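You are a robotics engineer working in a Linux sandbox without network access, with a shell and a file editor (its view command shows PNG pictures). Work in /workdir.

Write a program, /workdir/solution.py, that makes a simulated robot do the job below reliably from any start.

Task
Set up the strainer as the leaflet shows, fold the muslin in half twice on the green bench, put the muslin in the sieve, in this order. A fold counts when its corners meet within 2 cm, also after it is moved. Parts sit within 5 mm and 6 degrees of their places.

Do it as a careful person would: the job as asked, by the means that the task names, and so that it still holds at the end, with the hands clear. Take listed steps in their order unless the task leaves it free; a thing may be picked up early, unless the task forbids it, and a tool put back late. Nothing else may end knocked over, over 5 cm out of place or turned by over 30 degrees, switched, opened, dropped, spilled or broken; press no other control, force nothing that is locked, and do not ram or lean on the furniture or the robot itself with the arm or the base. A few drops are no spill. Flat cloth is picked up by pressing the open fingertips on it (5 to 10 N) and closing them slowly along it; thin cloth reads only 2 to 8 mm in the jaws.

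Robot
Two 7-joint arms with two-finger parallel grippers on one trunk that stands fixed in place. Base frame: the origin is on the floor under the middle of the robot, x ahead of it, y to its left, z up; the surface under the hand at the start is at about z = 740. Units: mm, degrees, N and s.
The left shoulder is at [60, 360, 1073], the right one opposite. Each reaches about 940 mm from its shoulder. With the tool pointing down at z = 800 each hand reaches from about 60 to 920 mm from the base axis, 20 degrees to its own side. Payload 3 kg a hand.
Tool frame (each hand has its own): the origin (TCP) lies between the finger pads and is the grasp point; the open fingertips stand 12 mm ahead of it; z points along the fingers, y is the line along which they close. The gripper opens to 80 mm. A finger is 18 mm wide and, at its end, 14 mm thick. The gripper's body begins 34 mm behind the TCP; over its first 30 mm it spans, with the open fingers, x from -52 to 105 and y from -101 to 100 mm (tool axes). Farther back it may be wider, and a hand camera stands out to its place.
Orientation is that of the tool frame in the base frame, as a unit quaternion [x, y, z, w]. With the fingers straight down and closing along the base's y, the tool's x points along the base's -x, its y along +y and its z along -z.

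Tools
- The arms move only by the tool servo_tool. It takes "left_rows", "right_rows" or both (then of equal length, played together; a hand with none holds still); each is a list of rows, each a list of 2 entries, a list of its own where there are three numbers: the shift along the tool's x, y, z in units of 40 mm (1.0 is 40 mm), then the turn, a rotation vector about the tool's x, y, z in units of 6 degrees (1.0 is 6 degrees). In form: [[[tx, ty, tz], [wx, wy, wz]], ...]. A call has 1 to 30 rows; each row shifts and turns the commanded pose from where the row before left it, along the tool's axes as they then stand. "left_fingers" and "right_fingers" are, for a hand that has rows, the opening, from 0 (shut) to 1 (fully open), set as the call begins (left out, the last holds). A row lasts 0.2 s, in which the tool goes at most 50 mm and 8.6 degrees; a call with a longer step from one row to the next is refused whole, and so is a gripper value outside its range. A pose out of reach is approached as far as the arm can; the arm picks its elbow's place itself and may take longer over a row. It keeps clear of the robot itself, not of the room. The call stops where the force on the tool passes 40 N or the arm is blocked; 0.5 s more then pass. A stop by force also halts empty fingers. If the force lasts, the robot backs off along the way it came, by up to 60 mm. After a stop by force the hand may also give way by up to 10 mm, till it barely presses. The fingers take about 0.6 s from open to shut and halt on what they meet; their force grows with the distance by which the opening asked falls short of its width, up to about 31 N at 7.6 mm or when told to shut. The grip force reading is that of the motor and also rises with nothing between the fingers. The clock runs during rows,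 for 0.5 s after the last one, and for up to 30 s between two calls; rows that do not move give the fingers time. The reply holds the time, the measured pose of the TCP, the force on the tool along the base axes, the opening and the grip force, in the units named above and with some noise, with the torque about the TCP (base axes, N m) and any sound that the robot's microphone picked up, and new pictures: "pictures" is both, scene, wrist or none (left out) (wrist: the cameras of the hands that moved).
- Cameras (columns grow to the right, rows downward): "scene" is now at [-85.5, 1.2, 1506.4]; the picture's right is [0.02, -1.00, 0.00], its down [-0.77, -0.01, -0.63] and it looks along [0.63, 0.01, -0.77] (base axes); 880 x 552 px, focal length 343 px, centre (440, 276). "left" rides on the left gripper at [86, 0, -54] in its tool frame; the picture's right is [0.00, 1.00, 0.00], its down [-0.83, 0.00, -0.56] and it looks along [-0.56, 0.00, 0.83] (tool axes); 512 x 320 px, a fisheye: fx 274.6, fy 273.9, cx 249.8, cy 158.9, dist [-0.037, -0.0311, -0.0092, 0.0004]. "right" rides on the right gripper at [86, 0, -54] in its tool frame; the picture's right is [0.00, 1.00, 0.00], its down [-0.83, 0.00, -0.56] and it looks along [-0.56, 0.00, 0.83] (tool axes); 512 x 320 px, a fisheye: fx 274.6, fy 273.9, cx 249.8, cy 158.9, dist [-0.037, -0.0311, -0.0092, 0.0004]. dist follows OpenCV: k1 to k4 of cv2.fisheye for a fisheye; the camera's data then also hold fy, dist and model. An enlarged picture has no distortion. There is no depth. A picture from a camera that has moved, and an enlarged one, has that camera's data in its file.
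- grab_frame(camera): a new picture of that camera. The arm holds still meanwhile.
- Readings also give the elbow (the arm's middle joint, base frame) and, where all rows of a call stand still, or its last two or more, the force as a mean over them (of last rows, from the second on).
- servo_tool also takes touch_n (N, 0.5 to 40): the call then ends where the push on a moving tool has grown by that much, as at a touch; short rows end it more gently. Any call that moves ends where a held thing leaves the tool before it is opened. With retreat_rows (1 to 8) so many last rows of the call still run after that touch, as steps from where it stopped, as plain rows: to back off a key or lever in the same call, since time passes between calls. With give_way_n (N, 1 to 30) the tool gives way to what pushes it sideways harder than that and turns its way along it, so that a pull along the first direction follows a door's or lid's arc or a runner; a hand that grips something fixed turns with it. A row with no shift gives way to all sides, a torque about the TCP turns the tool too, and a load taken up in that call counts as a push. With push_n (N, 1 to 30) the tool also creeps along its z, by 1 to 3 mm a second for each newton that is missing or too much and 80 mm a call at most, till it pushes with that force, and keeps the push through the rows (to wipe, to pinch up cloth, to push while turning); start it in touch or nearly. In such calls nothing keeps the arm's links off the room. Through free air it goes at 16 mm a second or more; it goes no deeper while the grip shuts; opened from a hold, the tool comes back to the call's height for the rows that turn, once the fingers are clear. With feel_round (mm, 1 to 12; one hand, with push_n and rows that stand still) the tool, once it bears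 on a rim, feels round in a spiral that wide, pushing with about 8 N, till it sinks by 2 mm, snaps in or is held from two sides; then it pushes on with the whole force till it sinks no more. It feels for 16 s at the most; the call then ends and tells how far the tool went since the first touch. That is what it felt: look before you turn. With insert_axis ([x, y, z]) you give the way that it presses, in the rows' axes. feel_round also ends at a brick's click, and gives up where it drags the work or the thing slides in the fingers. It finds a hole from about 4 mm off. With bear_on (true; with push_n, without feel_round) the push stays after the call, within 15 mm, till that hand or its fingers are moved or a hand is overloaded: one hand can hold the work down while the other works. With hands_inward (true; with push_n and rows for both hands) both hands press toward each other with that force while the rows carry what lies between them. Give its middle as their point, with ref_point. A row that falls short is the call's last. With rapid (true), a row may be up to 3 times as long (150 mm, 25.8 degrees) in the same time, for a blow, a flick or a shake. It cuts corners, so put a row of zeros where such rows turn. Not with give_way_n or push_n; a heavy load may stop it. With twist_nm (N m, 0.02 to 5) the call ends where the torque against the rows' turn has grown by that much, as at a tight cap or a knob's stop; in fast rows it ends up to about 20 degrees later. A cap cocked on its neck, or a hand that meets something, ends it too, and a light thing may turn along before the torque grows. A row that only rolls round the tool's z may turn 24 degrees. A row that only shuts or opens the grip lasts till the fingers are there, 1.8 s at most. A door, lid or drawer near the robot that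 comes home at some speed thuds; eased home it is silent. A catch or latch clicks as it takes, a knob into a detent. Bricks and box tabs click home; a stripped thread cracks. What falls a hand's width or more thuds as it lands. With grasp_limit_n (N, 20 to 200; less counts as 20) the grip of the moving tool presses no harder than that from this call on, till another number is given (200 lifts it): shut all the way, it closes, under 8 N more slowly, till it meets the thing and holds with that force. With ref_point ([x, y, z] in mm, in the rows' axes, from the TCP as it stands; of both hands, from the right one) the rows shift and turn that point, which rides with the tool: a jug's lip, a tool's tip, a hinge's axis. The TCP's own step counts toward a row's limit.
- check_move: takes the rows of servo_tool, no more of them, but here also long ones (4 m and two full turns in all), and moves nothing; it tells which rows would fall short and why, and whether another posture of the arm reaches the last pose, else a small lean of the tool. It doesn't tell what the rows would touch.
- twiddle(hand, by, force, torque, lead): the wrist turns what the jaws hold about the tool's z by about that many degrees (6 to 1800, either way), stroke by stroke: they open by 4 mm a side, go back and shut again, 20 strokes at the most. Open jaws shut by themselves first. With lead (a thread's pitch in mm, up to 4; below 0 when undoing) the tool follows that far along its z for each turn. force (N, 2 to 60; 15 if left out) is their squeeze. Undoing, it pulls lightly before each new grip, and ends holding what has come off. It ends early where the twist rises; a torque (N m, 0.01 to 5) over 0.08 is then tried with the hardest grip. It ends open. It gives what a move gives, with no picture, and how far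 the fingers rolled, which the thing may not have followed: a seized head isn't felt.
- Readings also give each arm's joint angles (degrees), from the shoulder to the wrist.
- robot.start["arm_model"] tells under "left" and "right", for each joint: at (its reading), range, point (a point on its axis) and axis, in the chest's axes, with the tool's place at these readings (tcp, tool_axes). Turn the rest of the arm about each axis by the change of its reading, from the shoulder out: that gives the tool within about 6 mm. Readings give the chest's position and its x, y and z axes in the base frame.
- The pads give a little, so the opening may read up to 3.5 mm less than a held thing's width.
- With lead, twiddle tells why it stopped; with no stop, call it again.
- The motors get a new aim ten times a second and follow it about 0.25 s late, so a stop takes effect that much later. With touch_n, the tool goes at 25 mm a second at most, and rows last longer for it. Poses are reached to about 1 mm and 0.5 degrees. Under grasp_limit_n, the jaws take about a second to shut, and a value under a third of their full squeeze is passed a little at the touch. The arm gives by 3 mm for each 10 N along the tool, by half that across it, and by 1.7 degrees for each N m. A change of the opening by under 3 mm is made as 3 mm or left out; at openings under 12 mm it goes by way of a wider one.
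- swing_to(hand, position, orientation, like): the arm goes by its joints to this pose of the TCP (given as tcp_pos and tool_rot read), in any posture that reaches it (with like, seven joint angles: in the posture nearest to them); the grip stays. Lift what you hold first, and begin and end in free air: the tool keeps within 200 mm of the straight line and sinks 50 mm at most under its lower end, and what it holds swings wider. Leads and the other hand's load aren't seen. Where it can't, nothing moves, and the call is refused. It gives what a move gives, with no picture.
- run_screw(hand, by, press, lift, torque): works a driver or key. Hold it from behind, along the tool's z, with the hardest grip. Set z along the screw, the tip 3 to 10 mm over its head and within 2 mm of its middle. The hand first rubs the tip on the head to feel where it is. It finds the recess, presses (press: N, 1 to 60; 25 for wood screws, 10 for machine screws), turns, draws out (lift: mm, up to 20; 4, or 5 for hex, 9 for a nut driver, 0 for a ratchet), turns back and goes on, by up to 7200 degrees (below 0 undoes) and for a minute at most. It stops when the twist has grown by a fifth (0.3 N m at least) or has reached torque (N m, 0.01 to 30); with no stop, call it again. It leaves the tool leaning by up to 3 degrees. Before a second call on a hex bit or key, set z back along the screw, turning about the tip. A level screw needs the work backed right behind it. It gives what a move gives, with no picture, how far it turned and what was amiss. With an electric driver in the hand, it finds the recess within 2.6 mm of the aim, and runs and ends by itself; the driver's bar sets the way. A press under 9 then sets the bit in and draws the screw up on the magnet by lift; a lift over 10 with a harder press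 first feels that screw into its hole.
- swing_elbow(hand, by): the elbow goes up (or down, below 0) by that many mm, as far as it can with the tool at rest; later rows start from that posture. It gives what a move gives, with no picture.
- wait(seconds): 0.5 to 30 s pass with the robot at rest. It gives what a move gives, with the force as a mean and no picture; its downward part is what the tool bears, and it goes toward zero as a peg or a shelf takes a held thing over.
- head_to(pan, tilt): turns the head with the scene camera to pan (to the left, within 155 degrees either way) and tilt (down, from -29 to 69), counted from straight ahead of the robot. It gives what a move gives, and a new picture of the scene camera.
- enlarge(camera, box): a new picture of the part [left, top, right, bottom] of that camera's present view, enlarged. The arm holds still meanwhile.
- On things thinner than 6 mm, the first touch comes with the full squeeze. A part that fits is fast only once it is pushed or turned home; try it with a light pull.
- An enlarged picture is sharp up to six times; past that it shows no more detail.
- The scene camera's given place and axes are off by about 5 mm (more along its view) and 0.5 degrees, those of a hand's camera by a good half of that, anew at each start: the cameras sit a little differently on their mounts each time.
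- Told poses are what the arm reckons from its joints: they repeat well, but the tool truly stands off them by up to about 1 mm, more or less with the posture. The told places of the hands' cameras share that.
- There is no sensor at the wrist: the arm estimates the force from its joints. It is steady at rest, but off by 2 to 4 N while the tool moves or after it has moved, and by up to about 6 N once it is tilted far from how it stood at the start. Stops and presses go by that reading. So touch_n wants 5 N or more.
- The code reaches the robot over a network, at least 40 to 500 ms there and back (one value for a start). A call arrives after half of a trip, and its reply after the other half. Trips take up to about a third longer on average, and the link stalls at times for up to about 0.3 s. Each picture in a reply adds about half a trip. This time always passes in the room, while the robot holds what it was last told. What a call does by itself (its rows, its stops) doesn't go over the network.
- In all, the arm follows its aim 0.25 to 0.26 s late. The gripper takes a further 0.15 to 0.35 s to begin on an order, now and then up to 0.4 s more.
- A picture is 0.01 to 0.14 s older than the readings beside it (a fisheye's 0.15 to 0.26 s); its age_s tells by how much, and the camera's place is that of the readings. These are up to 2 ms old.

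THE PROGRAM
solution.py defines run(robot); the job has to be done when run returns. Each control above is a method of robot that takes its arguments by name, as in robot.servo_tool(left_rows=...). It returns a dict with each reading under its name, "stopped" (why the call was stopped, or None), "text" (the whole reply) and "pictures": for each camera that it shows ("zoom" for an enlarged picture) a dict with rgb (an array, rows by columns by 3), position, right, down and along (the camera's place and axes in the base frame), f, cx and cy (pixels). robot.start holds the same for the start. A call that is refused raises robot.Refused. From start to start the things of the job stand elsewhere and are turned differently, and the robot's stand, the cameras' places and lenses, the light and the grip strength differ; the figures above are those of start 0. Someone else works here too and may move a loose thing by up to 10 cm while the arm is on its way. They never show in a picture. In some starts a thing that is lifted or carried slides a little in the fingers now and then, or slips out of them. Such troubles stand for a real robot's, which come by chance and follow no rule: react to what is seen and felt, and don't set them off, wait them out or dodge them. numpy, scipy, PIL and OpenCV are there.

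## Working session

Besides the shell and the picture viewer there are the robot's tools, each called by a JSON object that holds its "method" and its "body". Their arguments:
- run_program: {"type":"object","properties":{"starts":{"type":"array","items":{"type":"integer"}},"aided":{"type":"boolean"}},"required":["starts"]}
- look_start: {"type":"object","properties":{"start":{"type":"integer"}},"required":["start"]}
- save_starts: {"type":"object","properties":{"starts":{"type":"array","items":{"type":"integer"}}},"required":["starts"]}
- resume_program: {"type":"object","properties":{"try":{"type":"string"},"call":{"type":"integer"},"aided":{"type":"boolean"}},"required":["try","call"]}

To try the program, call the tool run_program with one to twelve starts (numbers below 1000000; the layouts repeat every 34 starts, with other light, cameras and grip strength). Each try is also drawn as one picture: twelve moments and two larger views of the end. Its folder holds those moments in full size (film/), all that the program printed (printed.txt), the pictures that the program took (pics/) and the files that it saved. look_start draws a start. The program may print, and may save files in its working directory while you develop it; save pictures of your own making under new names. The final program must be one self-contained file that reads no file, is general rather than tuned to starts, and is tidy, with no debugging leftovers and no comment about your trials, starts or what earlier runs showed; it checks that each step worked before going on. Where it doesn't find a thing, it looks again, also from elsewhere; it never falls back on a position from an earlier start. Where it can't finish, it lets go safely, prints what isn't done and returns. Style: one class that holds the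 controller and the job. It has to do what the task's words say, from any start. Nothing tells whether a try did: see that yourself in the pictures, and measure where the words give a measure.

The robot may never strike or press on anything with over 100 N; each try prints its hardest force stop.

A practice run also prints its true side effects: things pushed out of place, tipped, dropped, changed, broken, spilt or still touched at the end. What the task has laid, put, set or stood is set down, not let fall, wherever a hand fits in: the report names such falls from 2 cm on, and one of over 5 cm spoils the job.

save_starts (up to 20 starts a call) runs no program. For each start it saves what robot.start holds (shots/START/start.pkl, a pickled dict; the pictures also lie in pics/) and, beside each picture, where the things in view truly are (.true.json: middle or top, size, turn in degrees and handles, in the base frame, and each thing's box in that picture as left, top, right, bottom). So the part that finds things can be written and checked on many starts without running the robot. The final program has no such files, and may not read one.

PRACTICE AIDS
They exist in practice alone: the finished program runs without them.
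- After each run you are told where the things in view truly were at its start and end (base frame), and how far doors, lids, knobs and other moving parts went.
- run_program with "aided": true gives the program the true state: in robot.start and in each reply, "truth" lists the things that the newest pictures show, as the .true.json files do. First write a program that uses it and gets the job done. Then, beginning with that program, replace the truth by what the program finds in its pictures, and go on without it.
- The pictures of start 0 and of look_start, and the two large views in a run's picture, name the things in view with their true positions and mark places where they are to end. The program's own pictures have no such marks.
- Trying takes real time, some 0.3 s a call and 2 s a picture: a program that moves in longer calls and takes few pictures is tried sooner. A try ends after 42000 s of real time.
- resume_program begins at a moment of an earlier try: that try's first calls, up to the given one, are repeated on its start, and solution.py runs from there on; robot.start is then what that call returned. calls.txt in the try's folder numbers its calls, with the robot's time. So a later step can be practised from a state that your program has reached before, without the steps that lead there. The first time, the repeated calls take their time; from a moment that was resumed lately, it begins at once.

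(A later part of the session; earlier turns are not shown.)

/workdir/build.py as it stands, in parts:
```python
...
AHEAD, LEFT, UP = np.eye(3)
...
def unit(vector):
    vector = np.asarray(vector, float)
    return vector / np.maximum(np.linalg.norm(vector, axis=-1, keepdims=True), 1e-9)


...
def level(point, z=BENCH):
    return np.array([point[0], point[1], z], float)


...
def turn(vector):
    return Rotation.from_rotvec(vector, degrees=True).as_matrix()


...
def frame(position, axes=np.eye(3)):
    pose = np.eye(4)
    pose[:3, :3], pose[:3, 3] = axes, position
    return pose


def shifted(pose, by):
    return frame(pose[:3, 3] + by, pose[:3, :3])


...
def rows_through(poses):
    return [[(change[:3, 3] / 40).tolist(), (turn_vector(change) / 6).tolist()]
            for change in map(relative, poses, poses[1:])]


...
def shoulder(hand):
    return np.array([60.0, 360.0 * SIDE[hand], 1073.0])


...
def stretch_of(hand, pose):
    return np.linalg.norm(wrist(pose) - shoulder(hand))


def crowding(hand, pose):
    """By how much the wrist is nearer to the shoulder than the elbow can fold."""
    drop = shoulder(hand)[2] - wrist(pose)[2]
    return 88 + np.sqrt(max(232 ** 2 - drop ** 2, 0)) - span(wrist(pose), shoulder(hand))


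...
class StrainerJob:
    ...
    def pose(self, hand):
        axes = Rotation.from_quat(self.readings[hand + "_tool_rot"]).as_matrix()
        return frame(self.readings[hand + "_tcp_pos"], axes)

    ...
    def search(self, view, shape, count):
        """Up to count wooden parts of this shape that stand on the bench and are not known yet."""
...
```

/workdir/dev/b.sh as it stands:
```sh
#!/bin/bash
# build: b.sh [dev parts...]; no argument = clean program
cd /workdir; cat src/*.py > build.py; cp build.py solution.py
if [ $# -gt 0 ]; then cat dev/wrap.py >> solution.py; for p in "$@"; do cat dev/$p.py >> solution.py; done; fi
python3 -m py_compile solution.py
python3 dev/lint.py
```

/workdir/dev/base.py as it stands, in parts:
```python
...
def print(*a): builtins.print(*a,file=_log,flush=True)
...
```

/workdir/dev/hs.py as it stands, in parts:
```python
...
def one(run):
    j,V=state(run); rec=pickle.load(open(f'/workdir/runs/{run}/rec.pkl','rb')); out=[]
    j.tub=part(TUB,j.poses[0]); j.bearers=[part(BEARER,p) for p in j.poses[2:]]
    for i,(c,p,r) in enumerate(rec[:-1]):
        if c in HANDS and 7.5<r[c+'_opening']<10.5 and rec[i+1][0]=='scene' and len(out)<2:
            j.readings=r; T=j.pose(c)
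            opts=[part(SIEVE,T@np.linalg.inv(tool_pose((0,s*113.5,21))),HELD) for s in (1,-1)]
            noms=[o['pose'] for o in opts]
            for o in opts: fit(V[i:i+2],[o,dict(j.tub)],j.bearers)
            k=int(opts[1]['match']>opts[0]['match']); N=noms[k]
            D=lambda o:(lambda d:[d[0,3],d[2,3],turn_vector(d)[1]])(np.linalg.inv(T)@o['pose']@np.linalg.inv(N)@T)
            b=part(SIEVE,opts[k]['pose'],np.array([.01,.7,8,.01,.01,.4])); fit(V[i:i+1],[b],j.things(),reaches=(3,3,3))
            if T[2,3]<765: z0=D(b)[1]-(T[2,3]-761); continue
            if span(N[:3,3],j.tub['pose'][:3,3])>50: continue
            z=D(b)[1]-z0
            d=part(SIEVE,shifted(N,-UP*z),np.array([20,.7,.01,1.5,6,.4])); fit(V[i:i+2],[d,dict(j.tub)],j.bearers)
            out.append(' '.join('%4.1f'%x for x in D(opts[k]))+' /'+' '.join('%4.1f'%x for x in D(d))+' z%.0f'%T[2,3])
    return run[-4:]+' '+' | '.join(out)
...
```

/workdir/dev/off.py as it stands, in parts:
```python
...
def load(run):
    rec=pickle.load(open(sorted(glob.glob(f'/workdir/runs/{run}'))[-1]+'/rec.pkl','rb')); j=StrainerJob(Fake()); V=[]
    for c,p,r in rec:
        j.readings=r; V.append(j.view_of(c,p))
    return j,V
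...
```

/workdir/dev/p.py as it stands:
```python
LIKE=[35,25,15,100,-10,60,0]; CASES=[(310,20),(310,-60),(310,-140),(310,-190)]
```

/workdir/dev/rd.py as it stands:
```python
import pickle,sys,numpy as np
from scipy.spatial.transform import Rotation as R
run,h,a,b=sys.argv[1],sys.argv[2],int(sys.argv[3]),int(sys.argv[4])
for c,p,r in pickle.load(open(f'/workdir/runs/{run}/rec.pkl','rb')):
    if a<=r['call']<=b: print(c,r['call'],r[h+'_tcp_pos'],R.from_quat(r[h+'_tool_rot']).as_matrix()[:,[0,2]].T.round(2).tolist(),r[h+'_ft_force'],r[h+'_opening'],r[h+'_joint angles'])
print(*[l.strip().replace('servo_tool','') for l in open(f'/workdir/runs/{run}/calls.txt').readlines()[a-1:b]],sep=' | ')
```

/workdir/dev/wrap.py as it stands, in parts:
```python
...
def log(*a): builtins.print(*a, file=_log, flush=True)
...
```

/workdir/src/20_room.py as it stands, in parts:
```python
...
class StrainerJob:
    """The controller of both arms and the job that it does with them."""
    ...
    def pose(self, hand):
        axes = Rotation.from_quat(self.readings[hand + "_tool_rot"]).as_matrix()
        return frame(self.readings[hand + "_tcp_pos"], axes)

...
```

View /workdir/view/a.png

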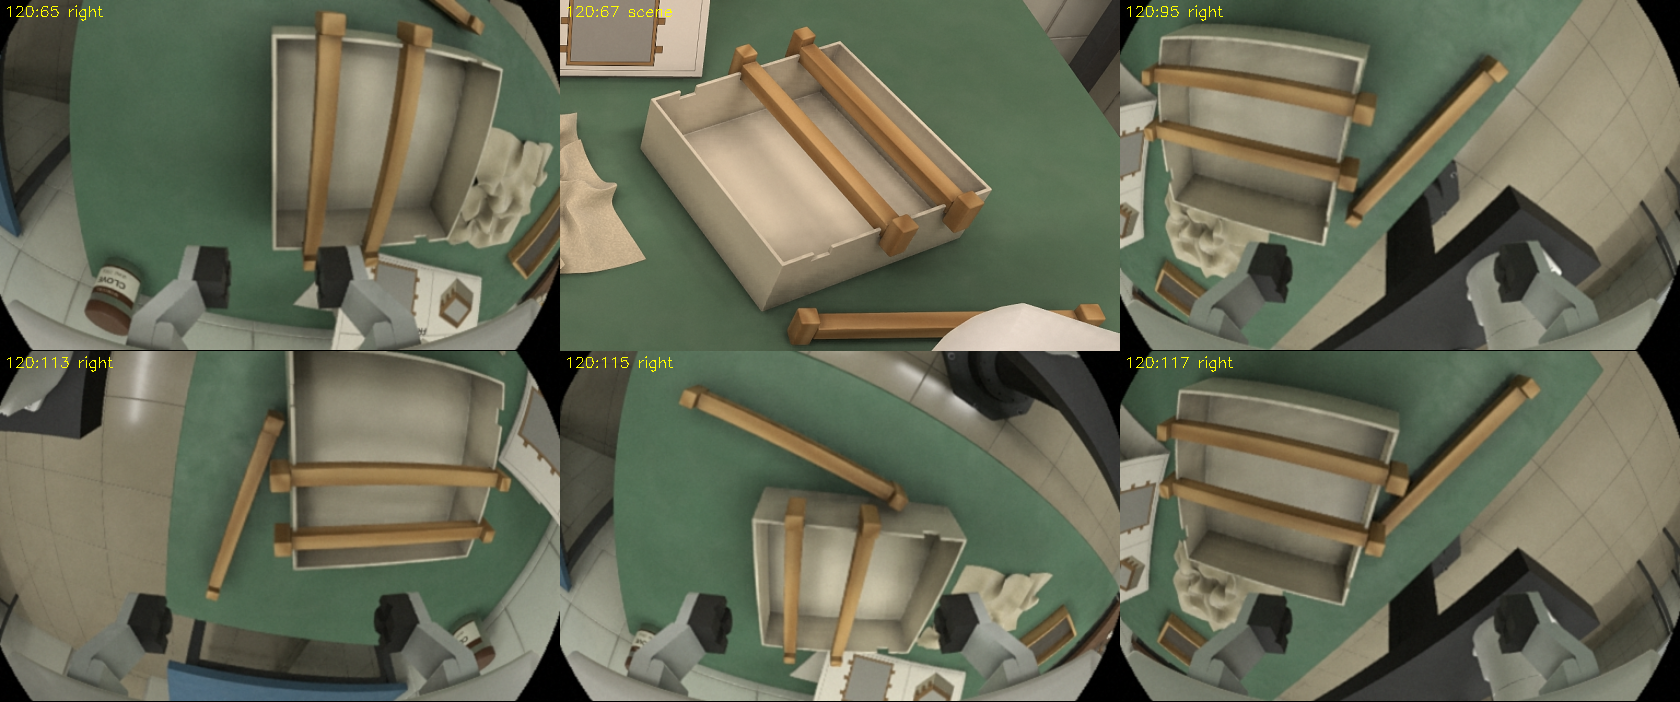

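```bash
cd /workdir && sed -n '/^\[4[0-9] /,$p' runs/136_start6123/log.txt | sed 's/PRINT Setback: //' | cut -c1-150 | awk '{k=$0; sub(/^\[[^]]*\]/,"",k); if(k==p){n++}else{if(n)print "  x"n; n=0; print}; p=k}' | head -30; python3 dev/rd.py 136_start6123 right 60 135 | cut -c1-190; python3 dev/rd.py 136_start6123 left 60 135 | cut -c1-190 | head -n -1; sed -n '/def can_follow/,/def view_of/p' src/20_room.py
```

```text
scene 60 [299.9, -639.8, 1120.5] [[-0.94, -0.34, -0.0], [0.0, 0.0, -1.0]] [0.1, -1.0, -1.0] 32.0 [-46.7, -34.1, -2.4, 144.0, -1.2, 70.0, -68.3]
left 63 [300.1, -639.8, 1120.4] [[-0.94, -0.34, -0.0], [0.0, 0.0, -1.0]] [-0.5, -1.8, -1.0] 32.0 [-46.7, -34.1, -2.4, 144.0, -1.2, 70.0, -68.2]
left 65 [300.2, -639.6, 1120.5] [[-0.94, -0.34, -0.0], [0.0, 0.0, -1.0]] [-0.1, -2.6, -0.7] 32.0 [-46.7, -34.1, -2.4, 144.0, -1.2, 70.0, -68.2]
left 70 [300.1, -639.8, 1120.4] [[-0.94, -0.34, -0.0], [0.0, 0.0, -1.0]] [0.0, -2.2, -0.5] 32.0 [-46.7, -34.1, -2.4, 144.0, -1.2, 70.0, -68.2]
scene 102 [300.1, -639.9, 1120.3] [[-0.94, -0.34, -0.0], [0.0, 0.0, -1.0]] [-1.4, -0.1, -0.6] 32.0 [-46.6, -34.0, -2.4, 144.0, -1.2, 70.0, -68.2]
left 105 [300.2, -640.0, 1120.3] [[-0.94, -0.34, -0.0], [0.0, 0.0, -1.0]] [-1.5, -0.6, -1.6] 32.0 [-46.6, -34.0, -2.4, 144.0, -1.3, 70.0, -68.2]
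left 107 [300.2, -640.0, 1120.3] [[-0.94, -0.34, -0.0], [0.0, 0.0, -1.0]] [-1.7, -0.6, -1.1] 32.0 [-46.6, -34.0, -2.4, 144.0, -1.3, 70.0, -68.2]
scene 115 [300.2, -640.0, 1120.3] [[-0.94, -0.34, -0.0], [0.0, 0.0, -1.0]] [-1.3, -1.2, -0.6] 32.0 [-46.6, -34.0, -2.4, 144.0, -1.3, 69.9, -68.2]
left 117 [300.3, -639.9, 1120.3] [[-0.94, -0.34, -0.0], [0.0, 0.0, -1.0]] [-1.3, -0.9, -0.7] 32.0 [-46.6, -34.0, -2.4, 144.0, -1.3, 70.0, -68.2]
left 119 [300.2, -640.0, 1120.3] [[-0.94, -0.34, -0.0], [0.0, 0.0, -1.0]] [-1.2, -0.8, -0.6] 32.0 [-46.6, -34.0, -2.5, 144.0, -1.3, 70.0, -68.2]
left 121 [300.1, -640.0, 1120.3] [[-0.94, -0.34, -0.0], [0.0, 0.0, -1.0]] [-0.7, -1.2, -0.5] 32.0 [-46.6, -34.0, -2.5, 144.0, -1.3, 70.0, -68.2]
left 124 [300.2, -640.0, 1120.3] [[-0.94, -0.34, -0.0], [0.0, 0.0, -1.0]] [-1.1, -0.3, 0.1] 32.0 [-46.6, -34.0, -2.5, 144.0, -1.3, 70.0, -68.2]
left 126 [300.2, -639.9, 1120.3] [[-0.94, -0.34, -0.0], [0.0, 0.0, -1.0]] [-0.8, -0.8, -0.1] 32.0 [-46.5, -34.0, -2.5, 144.0, -1.3, 70.0, -68.1]
left 129 [300.2, -639.9, 1120.3] [[-0.94, -0.34, -0.0], [0.0, 0.0, -1.0]] [-0.6, -0.5, -0.5] 32.0 [-46.5, -34.0, -2.5, 144.0, -1.3, 70.0, -68.1]
scene 130 [300.2, -639.9, 1120.3] [[-0.94, -0.34, -0.0], [0.0, 0.0, -1.0]] [-0.6, -0.5, -0.5] 32.0 [-46.5, -34.0, -2.5, 144.0, -1.3, 70.0, -68.1]
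left 133 [300.1, -640.0, 1120.3] [[-0.94, -0.34, -0.0], [0.0, 0.0, -1.0]] [0.9, -0.9, 0.5] 32.0 [-46.5, -34.0, -2.5, 144.0, -1.3, 70.0, -68.1]
scene 134 [300.1, -640.0, 1120.3] [[-0.94, -0.34, -0.0], [0.0, 0.0, -1.0]] [0.9, -0.9, 0.5] 32.0 [-46.5, -34.0, -2.5, 144.0, -1.3, 70.0, -68.1]
60 105.6 s enlarge | 61 106.4 s check_move | 62 110.2 s  | 63 110.5 s grab_frame | 64 112.7 s  | 65 113.0 s grab_frame | 66 115.6 s  | 67 117.8 s  | 68 118.8 s  | 69 120.4 s  | 70 120.8 s gr
scene 60 [300.5, 639.9, 1119.9] [[-0.94, 0.34, 0.01], [-0.01, 0.0, -1.0]] [-0.7, 0.2, -0.3] 80.0 [-39.1, -34.3, -8.7, 143.9, -5.5, 70.3, -64.6]
left 63 [434.7, 507.4, 894.5] [[-0.04, 1.0, 0.0], [0.41, 0.02, -0.91]] [0.2, -0.9, -0.4] 60.0 [38.0, -11.5, -60.2, 168.3, 16.1, -5.5, -128.0]
left 65 [418.0, 505.3, 799.2] [[-0.03, 1.0, 0.0], [0.41, 0.01, -0.91]] [0.3, -0.8, -0.8] 32.0 [103.8, -28.3, -128.3, 165.6, 21.7, -27.5, -141.8]
left 70 [434.8, 505.2, 765.8] [[-0.03, 1.0, -0.0], [0.41, 0.01, -0.91]] [-1.3, -1.0, -0.3] 17.9 [112.0, -36.9, -135.7, 160.1, 23.2, -32.0, -145.2]
scene 102 [299.2, 639.9, 1119.8] [[-0.94, 0.34, 0.0], [-0.0, 0.0, -1.0]] [-1.2, 1.1, -1.1] 31.7 [-48.9, -34.1, -0.4, 144.1, -0.5, 69.9, -68.9]
left 105 [450.2, 418.4, 900.8] [[-0.14, 0.99, -0.01], [0.51, 0.06, -0.86]] [-0.2, -1.6, 0.2] 59.5 [4.3, -4.7, -13.7, 173.3, -0.9, -19.4, -90.5]
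left 107 [441.6, 418.6, 849.0] [[-0.14, 0.99, -0.01], [0.51, 0.06, -0.86]] [-3.0, -1.6, 0.9] 31.7 [3.6, 10.7, -15.0, 171.9, -8.4, -33.2, -83.9]
scene 115 [300.3, 639.8, 1119.7] [[-0.94, 0.34, 0.0], [0.0, 0.0, -1.0]] [-1.3, -2.3, -0.7] 0.0 [-49.2, -34.0, -0.1, 144.0, -0.1, 70.0, -69.2]
left 117 [447.5, 293.6, 1009.7] [[-0.6, -0.8, 0.0], [-0.0, 0.0, -1.0]] [-2.0, -1.3, -0.8] 80.0 [-46.4, -37.8, 54.9, 149.6, 35.2, 59.9, 35.7]
left 119 [441.3, 400.7, 1010.2] [[-0.69, 0.72, -0.0], [0.0, -0.0, -1.0]] [-1.0, -0.9, -1.2] 80.0 [-33.3, -27.2, 27.3, 153.0, 15.6, 52.5, -64.2]
left 121 [548.7, 388.2, 1010.1] [[0.83, 0.55, 0.0], [0.0, 0.0, -1.0]] [-0.7, -1.7, 0.2] 80.0 [-22.0, -5.9, 18.5, 134.8, 2.3, 50.6, -151.6]
left 124 [485.7, 218.9, 902.9] [[-0.14, 0.99, 0.0], [0.0, 0.0, -1.0]] [-0.5, -0.2, -1.5] 60.0 [-15.1, 0.3, 33.4, 147.1, -0.3, 32.6, -63.1]
left 126 [486.7, 218.6, 811.1] [[-0.14, 0.99, 0.0], [0.0, 0.0, -1.0]] [-1.0, -1.3, -2.7] 32.0 [-13.6, 17.6, 27.8, 145.6, -24.1, 20.3, -45.9]
left 129 [485.1, 218.9, 772.9] [[-0.14, 0.99, 0.0], [0.0, 0.0, -1.0]] [-0.3, -0.8, -1.5] 17.8 [-8.0, 24.0, 20.5, 143.8, -31.7, 15.8, -40.1]
scene 130 [485.1, 218.9, 772.9] [[-0.14, 0.99, 0.0], [0.0, 0.0, -1.0]] [-0.3, -0.8, -1.5] 17.8 [-8.0, 24.0, 20.5, 143.8, -31.7, 15.8, -40.1]
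left 133 [438.2, 216.6, 797.5] [[0.01, 1.0, 0.0], [0.0, 0.0, -1.0]] [-0.9, -0.7, -1.2] 17.8 [-12.7, 15.7, 27.2, 152.9, -29.2, 14.8, -48.3]
scene 134 [438.2, 216.6, 797.5] [[0.01, 1.0, 0.0], [0.0, 0.0, -1.0]] [-0.9, -0.7, -1.2] 17.8 [-12.7, 15.7, 27.2, 152.9, -29.2, 14.8, -48.3]
    def can_follow(self, hand, poses):
        """Whether the arm could go through these poses from where it is."""
        poses = [self.pose(hand), *poses]
        path = poses[:1] + [pose for a, b in zip(poses, poses[1:]) for pose in sweep(hand, a, b, 0, 220)[1:]]
        return "every row" in self.robot.check_move(**{hand + "_rows": rows_through(path)[:30]})["text"]

    def swing(self, hand, goal, posture):
        self.readings.update(self.robot.swing_to(
            hand=hand, position=goal[:3, 3].tolist(), like=posture,
            orientation=Rotation.from_matrix(goal[:3, :3]).as_quat().tolist()))

    def swing_in(self, hand, goal):
        """Take a parked arm over the bench in the posture that suits work near its front edge."""
        inward = -SIDE[hand] * bearing(goal[:3, 3] - shoulder(hand))
        self.swing(hand, goal, (OPEN_JOINTS + inward * np.eye(7)[0]).tolist())

    def park(self, hands=HANDS):
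        """Take the arms out of the way and out of the head's view; by their joints where rows fall short."""
        try:
            self.travel({hand: PARKED[hand] for hand in hands})
        except RuntimeError:
            if self.readings["stopped"] or any(self.pose(hand)[2, 3] < BENCH + 190 for hand in hands):
                raise
        for hand in hands:
            if np.abs(np.subtract(self.readings[hand + "_joint angles"], PARKED_JOINTS)).max() > 25:
                self.swing(hand, PARKED[hand], PARKED_JOINTS)

    def raise_elbow(self, hand):
        self.readings.update(self.robot.swing_elbow(hand=hand, by=250))

    def joint_places(self, hand):
        model = self.robot.start["arm_model"][hand]
        pose = frame(self.readings["chest position"], np.transpose(self.readings["chest axes"]))
        places = []
        for point, axis, zero, angle in zip(model["point"], model["axis"], model["at"],
                                            self.readings[hand + "_joint angles"]):
            places.append(place(pose, point))
            pose = pose @ frame(point, turn(unit(axis) * (angle - zero))) @ frame(np.negative(point))
        return places

    # ------------------------------------------------------------ looking

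    def arms_mask(self, view):
        """The pixels of the head's view that the arms may cover."""
        mask = np.zeros(view["colours"].shape, np.uint8)
        ball = unit(list(product((-1, 0, 1), repeat=3)))
        eye = camera_pose(view)
        for hand in HANDS:
            tool = self.pose(hand)
            joints = [level(shoulder(hand)), *self.joint_places(hand), place(tool, [0, 0, -240])]
            clouds = [np.vstack([a + 115 * ball, b + 115 * ball]) for a, b in zip(joints, joints[1:])]
            for cloud in clouds + [place(tool, np.vstack([BODY, fingertips(80)]))]:
                cloud = cloud[(cloud - eye[:3, 3]) @ eye[:3, 2] > 20]
                if len(cloud):
                    cv2.fillConvexPoly(mask, cv2.convexHull(np.int32(project(view, cloud)).T.copy()), 1)
        return mask > 0

    def view_of(self, camera, picture):
```

```bash
cd /workdir && sed -n '/^\[61 /,/^\[160 /p' runs/136_start6123/log.txt | sed 's/PRINT Setback: //' | cut -c1-140 | grep -v "^\[\(8[0-9]\|9[0-4]\) " | head -28; sed -n 70,80p runs/136_start6123/calls.txt | tr '\n' '|'; sed -n 97,102p runs/136_start6123/calls.txt | tr '\n' '|'; sed -n 1,86p src/20_room.py; sed -n 121,154p src/20_room.py
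```

```text
[61 105s] take l bearer 438 432 759 g -75 -24 
[72 122s] EXTRA left hand out of reach, approached as far as the arm can row 9 (row 9: joint 1, 6 at its end (1 is at the shoulder); short b
[72 125s] an arm fell short of its goal
[73 125s] EXTRA left hand out of reach, approached as far as the arm can row 7 (row 7: joint 6, 7 at its end (1 is at the shoulder); short b
[76 132s] EXTRA left hand out of reach, approached as far as the arm can row 4 (row 4: joint 6, 7 at its end (1 is at the shoulder); short b
[77 134s] EXTRA left hand out of reach, approached as far as the arm can row 1 (row 1: joint 6, 7 at its end (1 is at the shoulder); short b
[78 135s] EXTRA left hand out of reach, approached as far as the arm can row 1 (row 1: joint 6, 7 at its end (1 is at the shoulder); short b
[78 136s] an arm fell short of its goal
[79 136s] EXTRA left hand out of reach, approached as far as the arm can row 1 (row 1: joint 6, 7 at its end (1 is at the shoulder); short b
[95 153s] EXTRA left hand out of reach, approached as far as the arm can row 1 (row 1: joint 6, 7 at its end (1 is at the shoulder); short b
[96 154s] EXTRA left hand out of reach, approached as far as the arm can row 1 (row 1: joint 6, 7 at its end (1 is at the shoulder); short b
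[96 155s] an arm fell short of its goal
[97 155s] EXTRA left hand out of reach, approached as far as the arm can row 1 (row 1: joint 6, 7 at its end (1 is at the shoulder); short b
[98 156s] EXTRA left hand out of reach, approached as far as the arm can row 1 (row 1: joint 6, 7 at its end (1 is at the shoulder); short b
[98 157s] an arm fell short of its goal
[99 157s] EXTRA left hand out of reach, approached as far as the arm can row 1 (row 1: joint 6, 7 at its end (1 is at the shoulder); short b
[100 158s] EXTRA left hand out of reach, approached as far as the arm can row 1 (row 1: joint 6, 7 at its end (1 is at the shoulder); short 
[102 164s] survey [ 687 -312  740]0.98 [608 371 740]0.91 [462 345 765]0.91 [ 688 -387  814]0.95 [ 687 -312  814]0.95
[103 164s] take l bearer 462 345 765 g -75 -24 
[106 169s] EXTRA left hand out of reach, approached as far as the arm can row 3 (row 3: joint 4, 6 at its end (1 is at the shoulder); short 
[108 171s] EXTRA left hand out of reach, approached as far as the arm can row 1 (row 1: joint 6 at its end (1 is at the shoulder); short by 
[111 178s] the bearer is not square in the jaws
[115 185s] hunt [490. 350. 780.]
[121 200s]   found [608.1 370.9 740. ] [2.4 0.  0. ] m0.78 [467.5 347.3 759. ] [-81.6   0.    0. ] m0.96
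[121 200s] survey [ 687 -312  740]0.98 [608 371 740]0.78 [ 688 -387  814]0.95 [ 687 -312  814]0.95 [468 347 759]0.96
[122 200s] take l bearer 468 347 759 g 130 0 [438. 346.]
[140 230s] survey [ 687 -312  740]0.99 [608 371 740]0.97 [ 688 -387  814]0.95 [ 687 -312  814]0.95 [438 346 759]0.96
[141 230s] take r bearer 438 346 759 g -62 0 
70 120.8 s grab_frame|71 122.2 s servo_tool|72 125.0 s servo_tool|73 127.2 s servo_tool|74 130.4 s servo_tool|75 132.5 s servo_tool|76 134.1 s servo_tool|77 135.1 s servo_tool|78 136.2 s servo_tool|79 137.2 s servo_tool|80 138.2 s servo_tool|97 155.8 s servo_tool|98 156.8 s servo_tool|99 157.8 s servo_tool|100 158.8 s servo_tool|101 163.8 s swing_to|102 164.2 s enlarge|

# ---------------------------------------------------------------- room for the hands

MAP_CELL = 4.0
MAP = ground_grid((0, -1100), (1300, 1100), MAP_CELL)
TALL_FRONT = BENCH + 150         # what is not recognised counts as a jar at its front,
TALL = BENCH + 270               # and rises from there to the height of the leaning leaflet
REACH = 788.0                    # from the shoulder to the wrist
WRIST_RANGE = 150.0
MARKS = np.array([(120, 0, 0), (-120, 0, 0), (0, 120, 0), (0, -120, 0)])    # the ends of a part
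EASY, HOPELESS = 3.5, 16.0       # bounds on the cost of a way to take a part
PARKED = {hand: tool_pose([300, 640 * SIDE[hand], 1120], -20 * SIDE[hand]) for hand in HANDS}
PARKED_JOINTS = [-49, -33, 0, 144, 0, 69, -69]
# A posture with the elbow outward and all joints off their ends, for a hand straight ahead of its shoulder.
OPEN_JOINTS = np.array([-38, 30, 45, 100, -24, 60, 0])


# The gripper's body with its flanks, its camera and the wrist from below, in the tool's frame.
BODY = np.vstack([lattice((-52, 52), (-101, 101), (-34, -34)),
                  *(lattice((-52, 52), (y, y), (-50, -82), 16) for y in (-101, 101)),
                  lattice((52, 108), (-28, 28), (-34, -34)),
                  lattice((-85, 85), (-85, 85), (-140, -140), 24)])


def fingertips(opening):
    return np.vstack([lattice((-9, 9), (s * opening / 2, s * (opening / 2 + 14)), (TIP, TIP), 7)
                      for s in (-1, 1)])


def map_cells(points):
    cells = np.round((points - MAP[0, 0])[..., :2] / MAP_CELL).astype(int)
    return tuple(np.moveaxis(np.clip(cells, 0, np.subtract(MAP.shape[:2], 1)), -1, 0))


def headroom(heights, points):
    """The least height of the points over what lies under them."""
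    return (points[:, 2] - heights[map_cells(points)]).min()


def wrist_turn(hand, pose):
    """About how far the last joint stands from the middle of its range."""
    return wrap(tool_yaw(pose) - bearing(pose[:3, 3] - shoulder(hand)) + 45 * SIDE[hand])


def wrist(pose):
    return place(pose, [0, 0, -200])


def stretch_of(hand, pose):
    return np.linalg.norm(wrist(pose) - shoulder(hand))


def crowding(hand, pose):
    """By how much the wrist is nearer to the shoulder than the elbow can fold."""
    drop = shoulder(hand)[2] - wrist(pose)[2]
    return 88 + np.sqrt(max(232 ** 2 - drop ** 2, 0)) - span(wrist(pose), shoulder(hand))


def in_reach(hand, pose, reach=REACH):
    return (crowding(hand, pose) <= 0 and stretch_of(hand, pose) <= reach
            and span(wrist(pose), shoulder(hand) * [1, -1, 1]) > 235
            and abs(wrist_turn(hand, pose)) < WRIST_RANGE)


def leaned_in(hand, pose, most=25.0, reach=REACH - 25):
    """The pose with the wrist tipped toward the shoulder, or away, as far as the reach calls for."""
    lean = np.clip(np.array([stretch_of(hand, pose) - reach, crowding(hand, pose) + 5]) / 3.3, 0, most)
    toward = unit(level(shoulder(hand) - pose[:3, 3], 0))
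    return frame(pose[:3, 3], turn(np.cross(UP, toward) * (lean[0] - lean[1])) @ pose[:3, :3])


def sweep(hand, start, goal, bow=0, pace=150):
    """Poses from start to goal, turning the way that the wrist allows, bowed toward the robot."""
    azimuths = [bearing(pose[:3, 3] - shoulder(hand)) for pose in (start, goal)]
    yaw = wrist_turn(hand, goal) - wrist_turn(hand, start) + azimuths[1] - azimuths[0]
    unturned = frame(goal[:3, 3], turn(-UP * yaw) @ goal[:3, :3])
    length = max(np.linalg.norm(goal[:3, 3] - start[:3, 3]) + 2 * abs(bow), 4.6 * abs(yaw))
    poses = []
    for share in np.linspace(0, 1, int(length / pace) + 2):
        pose, bulge = between(start, unturned, share), np.sin(np.pi * share)
        pose = frame(pose[:3, 3] - bow * bulge * AHEAD, turn(UP * yaw * share) @ pose[:3, :3])
        outward = unit(level(pose[:3, 3] - shoulder(hand), 0))
        poses.append(shifted(pose, outward * np.clip(350 - stretch_of(hand, pose), 0, 160 * bulge)))
    return poses



def lies_flat(shape, pose):
    return pose[2, 2] > 0.995 and pose[2, 3] < shape["rest"] + 3


# The tool's pose, in a bearer's frame, on the end of the bar and leaning out over the block.
NECK_GRIP = tool_pose([100, 0, 8], 0, 33 * AHEAD)


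def wing_grip(shape, side):
    """The tool's pose, in a bearer's frame, on the wing of an end block and leaning out to this side."""
    spot, lean = ([130.5, side * 17.2, -1.5], 42) if shape is TOPPLED else ([130.5, 0, 13], 20)
    return tool_pose(spot, 90 * side, lean * side * LEFT) @ frame([0, 0, -TIP])


def tipping(side):
    """The tool's poses, in a toppled bearer's frame, that stand it up."""
    pivot = frame([0, -side * BLOCK / 2, -BAR / 2])
    grip = relative(pivot, wing_grip(TOPPLED, side))
    return [pivot @ frame(0, turn(AHEAD * side * angle)) @ grip for angle in range(0, 81, 5)]


# ---------------------------------------------------------------- handling cloth

# Stations of the hand in the second fold: share of the way, height, forward lean.
FOLDING_OVER = ((0.03, 15, -13), (0.09, 25, 11), (0.2, 36, 25), (0.36, 43, 28),
                (0.55, 45, 26), (0.75, 42, 20), (0.92, 30, 16), (1, 17, 15))
# Stations of the hand with the packet: distance from where it lies, height, share of HANG, forward lean.
LIFTING_OFF = ((15, 40, 0.3, -10), (60, 110, 0.6, 0), (100, 180, 0.85, 0), (110, 245, 0.85, 0))
LAYING_IN = ((275, 235, 0.8, 0), (270, 210, 0.8, 0), (235, 168, 0.7, 5), (185, 130, 0.65, 10),
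             (125, 95, 0.6, 15), (75, 72, 0.6, 15), (40, 56, 0.55, 12), (16, 34, 0.35, 10), (0, 14, 0.1, 10))
```

```bash
cd /workdir && cat > dev/crowd.py <<'E'
import sys,glob,re,pickle
exec(open('/workdir/build.py').read())
out=[]
for d in sorted(glob.glob('runs/1[0-9][0-9]_*')):
    try: log=open(d+'/log.txt').read().splitlines(); 
    except: continue
    takes=[(i,l) for i,l in enumerate(log) if re.search(r'\] take [lr] bearer',l)]
    if not takes: continue
    try: rec=pickle.load(open(d+'/rec.pkl','rb'))
    except Exception: continue
    for i,l in takes:
        call=int(l[1:].split()[0]); h='left' if ' take l' in l else 'right'
        rs=[r for c,p,r in rec if c==h and call<r['call']<=call+10]
        if len(rs)<2: continue
        r=rs[min(2,len(rs)-1)]
        P=frame(r[h+'_tcp_pos'],Rotation.from_quat(r[h+'_tool_rot']).as_matrix())
        if len(rs)==2: P=P@frame([0,0,38])
        q=np.round(r[h+'_joint angles']).astype(int)
        nxt=[]
        for m in log[i+1:]:
            if 'survey' in m: break
            if 'Setback' in m: nxt.append(re.sub(r'stopped in row \d+ .*: ','',m.split('Setback: ')[1])[:22])
        tw=unit(level(shoulder(h)-P[:3,3],0)); lean=np.degrees(np.arcsin(-P[:3,2]@tw))
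        out.append((round(crowding(h,P)),round(stretch_of(h,P)),round(lean),d[5:].replace('_start',':'),call,h[0],q.tolist(),nxt[:1]))
print(len(out))
for o in sorted(out,reverse=True):
    if o[2]>6 and o[1]<450 or abs(o[6][2])>70: print(*o)
E
python3 dev/crowd.py; python3 -c "
import pickle
s=pickle.load(open('/workdir/shots/1/start.pkl','rb'));print(s['arm_model']['left']['range'])"; dev/b.sh nop
```

```text
509
19 300 21 127:5100 72 r [22, -15, -77, 174, -39, -6, -103] ['the bearer is not squa']
13 306 21 119:4080 71 r [8, -18, -40, 172, 45, 1, -164] ['an arm fell short of i']
9 306 0 136:6128 100 r [30, -4, -76, 174, -26, 8, -109] ['the bearer is not squa']
1 315 31 136:6123 103 l [4, 11, -15, 172, -8, -33, -84] ['the bearer is not squa']
1 313 9 127:5108 68 r [-90, 24, 55, 166, 51, -15, -181] []
1 311 11 121:4098 80 r [36, 23, -38, 156, 113, 16, -208] []
0 311 17 122:4103 62 r [-68, -53, 120, 157, 123, 34, 29] []
0 311 11 129:5118 65 r [35, 23, -38, 156, 113, 16, -208] []
-1 313 10 108:1004 74 r [34, 23, -37, 156, 112, 16, -208] []
-1 312 17 114:1043 63 r [-64, -57, 118, 157, 122, 38, 32] []
-3 312 21 136:6120 96 r [-124, -56, 113, 160, 128, 56, -202] ['the held thing left th']
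-3 312 21 136:6120 69 r [-119, -50, 104, 164, 121, 54, -204] ['the held thing left th']
-4 315 -12 109:1028 67 r [-120, -18, 135, 167, 53, 19, 50] []
-7 317 20 127:5100 114 r [81, -42, -123, 165, 30, -33, -170] []
-9 318 20 119:4080 79 r [83, -42, -125, 165, 28, -33, -168] []
-12 321 -16 119:4088 80 r [-116, -21, 130, 167, 51, 25, 52] []
-18 328 12 118:3066 105 r [-2, 21, 8, 167, 9, -19, -98] ['the held thing left th']
-21 331 0 119:4082 104 r [-129, -20, 159, 160, 76, 8, 45] []
-22 332 0 136:6122 90 r [-82, -43, 119, 158, 93, 37, 41] []
-22 332 0 127:5102 106 r [-82, -44, 118, 158, 94, 38, 41] []
-22 332 0 114:3062 89 r [-100, -29, 133, 158, 87, 21, 40] ['the tub is not where i']
-27 337 11 127:5106 116 r [4, 22, -8, 148, 118, 3, -206] []
-29 337 24 114:1047 67 r [60, 37, -53, 150, 131, 29, -201] []
-30 338 24 122:4107 76 r [60, 38, -54, 150, 130, 30, -201] []
-30 338 23 130:5127 68 r [150, -29, -164, 163, 1, -33, -109] []
-37 346 18 119:4084 62 r [-103, -33, 140, 146, 126, 11, 7] []
-39 348 17 127:5104 66 r [-83, -46, 124, 150, 118, 25, 25] []
-40 348 17 136:6124 69 r [-83, -46, 125, 149, 118, 25, 24] []
-40 348 17 108:1026 44 r [38, 28, -40, 148, 118, 20, -205] []
-41 349 17 114:3066 40 r [38, 28, -39, 148, 119, 19, -206] ['the held thing left th']
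-42 350 17 136:6126 44 r [36, 28, -39, 148, 118, 19, -205] []
-42 350 17 127:5106 44 r [33, 27, -35, 148, 119, 17, -208] ['the held thing left th']
-42 350 17 119:4086 46 r [38, 28, -39, 148, 118, 19, -206] []
-43 349 23 136:6123 61 l [112, -37, -136, 160, 23, -32, -145] ['an arm fell short of i']
-58 365 18 129:5113 62 r [-40, 27, 27, 143, -121, 12, 23] []
-58 365 18 121:4093 72 r [-43, 19, 30, 148, -114, 8, 17] []
-59 366 18 109:1033 76 r [-40, 18, 26, 148, -114, 6, 17] []
-67 374 0 114:1048 107 r [-108, -39, 125, 152, 84, 31, 30] []
-70 377 0 115:3066 107 r [-120, -25, 150, 153, 70, 13, 50] []
-72 378 18 122:4111 56 r [15, 28, -26, 156, -28, -22, -56] []
-79 386 0 136:6125 62 r [-108, -29, 138, 151, 72, 20, 43] []
-79 386 0 119:4085 45 r [-91, -41, 124, 150, 83, 33, 37] []
-79 386 0 108:1025 39 r [-86, -46, 120, 150, 87, 39, 37] []
-80 388 0 127:5105 43 r [-107, -30, 137, 151, 73, 21, 42] []
-98 404 12 130:5124 71 r [-18, 24, 1, 154, -4, -10, -91] []
-99 406 12 122:4104 72 r [-18, 24, 3, 154, 1, -9, -95] ['the held thing left th']
-104 409 18 119:4090 64 r [-15, 27, 5, 152, 4, -17, -96] []
-105 412 12 127:5109 43 r [12, 26, -16, 147, -55, -8, -34] []
-105 410 18 127:5110 38 r [-13, 27, 2, 152, 0, -17, -93] []
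-105 410 18 109:1030 45 r [-12, 27, 1, 152, -3, -17, -90] []
-106 413 12 136:6129 39 r [8, 25, -13, 148, -49, -8, -42] ['the held thing left th']
-106 412 12 109:1029 39 r [11, 26, -15, 147, -57, -7, -33] []
-106 411 18 136:6130 44 r [-13, 27, 1, 152, -2, -17, -91] []
-106 411 18 120:4090 43 r [-15, 27, 5, 152, 6, -17, -98] []
-107 413 12 120:4089 46 r [11, 26, -14, 147, -56, -7, -34] []
-108 414 12 119:4089 46 r [11, 25, -14, 148, -52, -7, -37] []
-120 423 24 114:3025 65 r [3, 30, -6, 148, -11, -23, 98] []
-121 424 24 130:5133 65 r [2, 31, -4, 148, -10, -23, 96] []
-121 423 24 122:4113 68 r [-1, 31, -1, 148, -6, -23, 92] []
-124 428 18 129:5117 66 r [-120, -38, 141, 136, 104, 16, 11] []
-125 430 18 121:4097 69 r [-125, -36, 146, 135, 104, 13, 9] []
-125 429 18 130:5117 64 r [-121, -37, 142, 136, 104, 15, 11] []
-125 429 17 121:4094 66 r [-28, 29, 14, 135, 97, -2, -205] []
-125 429 17 109:1034 64 r [-27, 29, 14, 135, 97, -2, -205] []
-129 433 16 129:5114 66 r [-30, 29, 17, 135, 91, -2, -201] []
-177 481 0 122:4104 155 r [-97, -40, 134, 136, 64, 30, -106] []
-180 483 0 122:4110 42 r [-129, -37, 139, 136, 59, 28, 46] []
-312 613 0 109:1035 68 r [-78, -50, 140, 110, 50, 39, -43] []
-313 614 0 121:1035 68 r [-77, -50, 139, 110, 51, 40, -43] []
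-314 614 0 129:5115 68 r [-77, -50, 139, 110, 51, 40, -43] []
-325 626 7 109:1031 88 r [-86, -51, 144, 108, 36, 28, -50] ['the held thing left th']
-348 648 0 122:4112 100 l [-84, -54, 140, 102, 49, 44, -58] []
-355 655 0 121:4093 45 r [-86, -62, 130, 99, 60, 51, 17] ['the held thing left th']
-357 657 0 129:5113 38 r [-85, -63, 128, 98, 62, 52, 17] []
-358 658 0 127:5111 82 r [-85, -57, 137, 99, 52, 46, -61] []
-359 659 0 109:1033 39 r [-85, -64, 128, 98, 63, 53, 16] ['the bearer is not squa']
-373 671 7 130:5123 68 l [-82, -57, 142, 97, 26, 31, -31] []
-383 683 0 130:5124 42 r [-95, -58, 141, 93, 47, 47, -63] []
-383 683 0 122:4104 43 r [-95, -58, 141, 93, 46, 47, -63] []
-383 683 0 120:1044 61 r [-95, -58, 141, 93, 47, 47, -63] []
-383 683 0 114:1044 72 r [-95, -58, 141, 93, 46, 47, -62] []
-385 685 0 129:5114 38 r [-92, -59, 140, 92, 48, 48, -63] []
-385 685 0 121:4094 42 r [-94, -57, 142, 92, 45, 47, -61] []
-386 685 0 109:1034 41 r [-92, -59, 140, 92, 48, 48, -62] []
-390 690 0 122:4106 63 r [-100, -57, 144, 91, 43, 46, -69] []
-404 701 8 109:1027 91 r [-85, -63, 140, 88, 30, 36, -36] []
-414 713 0 136:6125 89 r [-90, -61, 143, 84, 43, 50, -49] []
-414 713 0 108:1025 71 r [-90, -61, 143, 84, 43, 50, -49] []
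-415 714 0 119:4085 70 r [-90, -61, 144, 84, 43, 50, -49] []
-448 747 0 108:1007 117 r [-99, -67, 142, 72, 44, 56, -55] []
-450 749 0 127:5104 37 r [-95, -68, 141, 71, 44, 56, -57] []
-452 751 0 136:6124 41 r [-96, -68, 142, 70, 44, 56, -58] []
-454 750 9 109:1032 119 r [-87, -66, 139, 75, 28, 44, -35] []
-466 766 9 119:4089 77 r [-98, -72, 144, 64, 35, 46, -62] []
-467 766 9 120:4089 73 r [-97, -72, 143, 63, 36, 46, -63] []
-468 767 9 109:1029 66 r [-98, -72, 144, 63, 36, 46, -62] []
-474 772 0 129:5122 41 r [-92, -73, 141, 60, 44, 60, -37] []
-474 772 0 122:4102 37 r [-90, -74, 137, 60, 49, 61, -38] []
-476 774 0 130:5127 42 r [-92, -73, 141, 60, 44, 60, -50] []
-480 779 0 114:1032 82 r [-99, -73, 143, 57, 42, 60, -44] []
-481 780 0 121:4092 87 r [-92, -81, 126, 56, 61, 68, -49] []
-487 786 7 130:5130 66 r [-102, -77, 143, 52, 32, 53, -43] []
-487 786 7 122:4110 87 r [-102, -76, 143, 53, 32, 54, -44] []
-488 782 10 122:4112 73 r [-95, -78, 139, 56, 23, 48, -25] []
[[-164.0, 164.0], [-99.0, 99.0], [-164.0, 164.0], [6.0, 174.0], [-164.0, 164.0], [-33.0, 179.0], [-209.0, 119.0]]
```

{"method": "resume_program", "body": {"try": "136_start6123", "call": 77}}

```text
start 6123: the program ran to its end; ended at 136 s after 1 calls; force stops 0; side effects: none; picture: runs/137_start6123/film.png
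truly, at the start (base frame, mm): straining tub middle [687.0, -312.0, 777.0], turned 0.0 degrees; wooden bearer middle [439.0, 432.0, 759.0], turned 92.0 degrees; wooden bearer middle [394.0, 100.0, 759.0], turned -91.0 degrees; wooden bearer middle [468.0, -277.0, 759.0], turned -117.0 degrees; sieve middle [609.0, 371.0, 758.0], turned 2.0 degrees; muslin middle [617.0, 53.0, 750.0], its own corners [[467.0, 148.0, 741.0], [524.0, -86.0, 741.0], [734.0, -43.0, 741.0], [709.0, 202.0, 741.0]], 57% lying open; green bench top [720.0, 50.0, 740.0], turned -90.0 degrees; sieve top [609.0, 371.0, 744.0], turned 2.0 degrees
truly, at the end (base frame, mm): straining tub middle [687.0, -311.0, 777.0], turned 0.0 degrees; wooden bearer middle [468.0, 347.0, 759.0], turned 98.0 degrees; wooden bearer middle [686.0, -311.0, 814.0], turned -180.0 degrees; wooden bearer middle [687.0, -386.0, 814.0], turned -180.0 degrees; sieve middle [609.0, 371.0, 758.0], turned 2.0 degrees; muslin middle [617.0, 53.0, 750.0], its own corners [[467.0, 148.0, 741.0], [524.0, -86.0, 741.0], [734.0, -43.0, 741.0], [709.0, 202.0, 741.0]], 57% lying open; green bench top [720.0, 50.0, 740.0], turned -90.0 degrees; sieve top [609.0, 371.0, 744.0], turned 2.0 degrees
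time_s: 135.1
left_tcp_pos: [448.4, 418.1, 842.0]
left_tool_rot: [0.626, 0.777, 0.047, 0.043]
left_ft_force: [-1.0, -1.0, 0.2]
left_ft_torque: [0.32, -0.03, 0.01]
left_opening: 31.7
left_grip_force: 0.1
left_joint angles: [124.6, -30.2, -120.5, 135.8, 123.8, -32.6, -209.5]
left_elbow: [229.1, 480.0, 1325.0]
left hand out of reach, approached as far as the arm can: row 1 (row 1: joint 6, 7 at its end (1 is at the shoulder); short by 11.0 mm and 1.0 degrees)
right_tcp_pos: [300.2, -639.9, 1120.1]
right_tool_rot: [-0.174, 0.985, 0.0, 0.002]
right_ft_force: [-0.3, -1.3, -0.7]
right_ft_torque: [0.35, 0.09, -0.02]
right_opening: 32.0
right_grip_force: 0.0
right_joint angles: [-46.6, -34.0, -2.4, 144.0, -1.2, 70.0, -68.2]
right_elbow: [-17.1, -284.0, 1381.1]
left joints allow a turn about the tool's z of: [0.0, -360.0]
chest position: [-0.1, -0.1, 1073.0]
chest axes: [[1.0, 0.0, 0.0001], [0.0, 1.0, 0.0], [-0.0001, 0.0, 1.0]]
head pan, tilt: [2.7, 48.4]
```

```bash
cd /workdir && cat > dev/x7.py <<'E'
def run(robot):
    j=StrainerJob(robot); h='left'; P=j.pose(h)
    def chk(name,*ps):
        t=robot.check_move(left_rows=rows_through([j.pose(h),*ps]))['text']; print(name,t.replace('\n',' ')[:150])
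    chk('up',shifted(P,UP*100))
    for a in (-20,-45,-90):
        R=P@frame(0,turn(UP*a)); chk(f'roll{a}',R,shifted(R,UP*100))
    out=unit(level(P[:3,3]-shoulder(h),0))
    R=frame(P[:3,3],turn(np.cross(UP,out)*15)@P[:3,:3]); chk('lean out',R,shifted(R,UP*100))
    for by in (250,):
        r=robot.swing_elbow(hand=h,by=by); j.readings.update(r); print(by,r['left_joint angles'],r['left_elbow'],r['left_tcp_pos'])
        chk('up',shifted(P,UP*100))
E
dev/b.sh x7
```

```text
(no output)
```

{"method": "resume_program", "body": {"try": "136_start6123", "call": 77}}

```text
start 6123: the program ran to its end; ended at 138 s after 7 calls; force stops 0; side effects: none; picture: runs/138_start6123/film.png
truly, at the start (base frame, mm): straining tub middle [687.0, -312.0, 777.0], turned 0.0 degrees; wooden bearer middle [439.0, 432.0, 759.0], turned 92.0 degrees; wooden bearer middle [394.0, 100.0, 759.0], turned -91.0 degrees; wooden bearer middle [468.0, -277.0, 759.0], turned -117.0 degrees; sieve middle [609.0, 371.0, 758.0], turned 2.0 degrees; muslin middle [617.0, 53.0, 750.0], its own corners [[467.0, 148.0, 741.0], [524.0, -86.0, 741.0], [734.0, -43.0, 741.0], [709.0, 202.0, 741.0]], 57% lying open; green bench top [720.0, 50.0, 740.0], turned -90.0 degrees; sieve top [609.0, 371.0, 744.0], turned 2.0 degrees
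truly, at the end (base frame, mm): straining tub middle [687.0, -311.0, 777.0], turned 0.0 degrees; wooden bearer middle [468.0, 347.0, 759.0], turned 98.0 degrees; wooden bearer middle [686.0, -311.0, 814.0], turned -180.0 degrees; wooden bearer middle [687.0, -386.0, 814.0], turned -180.0 degrees; sieve middle [609.0, 371.0, 758.0], turned 2.0 degrees; muslin middle [617.0, 53.0, 750.0], its own corners [[467.0, 148.0, 741.0], [524.0, -86.0, 741.0], [734.0, -43.0, 741.0], [709.0, 202.0, 741.0]], 57% lying open; green bench top [720.0, 50.0, 740.0], turned -90.0 degrees; sieve top [609.0, 371.0, 744.0], turned 2.0 degrees
up left hand would fall short: row 1 (row 1: joint 6, 7 at its end (1 is at the shoulder); short by 95.0 mm and 0.0 degrees; another posture of the arm r
roll-20 left hand would fall short: row 2 (row 2: joint 6, 7 at its end (1 is at the shoulder); short by 57.0 mm and 0.0 degrees; another posture of the arm r
roll-45 left hand would fall short: row 2 (row 2: joint 5, 6 at its end (1 is at the shoulder); short by 34.0 mm and 0.0 degrees; another posture of the arm r
roll-90 left hand would fall short: row 2 (row 2: joint 5, 6 at its end (1 is at the shoulder); short by 34.0 mm and 0.0 degrees; another posture of the arm r
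lean out left hand would fall short: row 1, 2 (row 1: joint 6, 7 at its end (1 is at the shoulder); short by 1.0 mm and 15.0 degrees; another posture of the ar
250 [124.5, -30.2, -120.5, 135.7, 123.9, -32.7, -209.5] [229.1, 481.1, 1325.0] [448.5, 418.1, 842.1]
up left hand would fall short: row 1 (row 1: joint 6, 7 at its end (1 is at the shoulder); short by 95.0 mm and 0.0 degrees; another posture of the arm r
```

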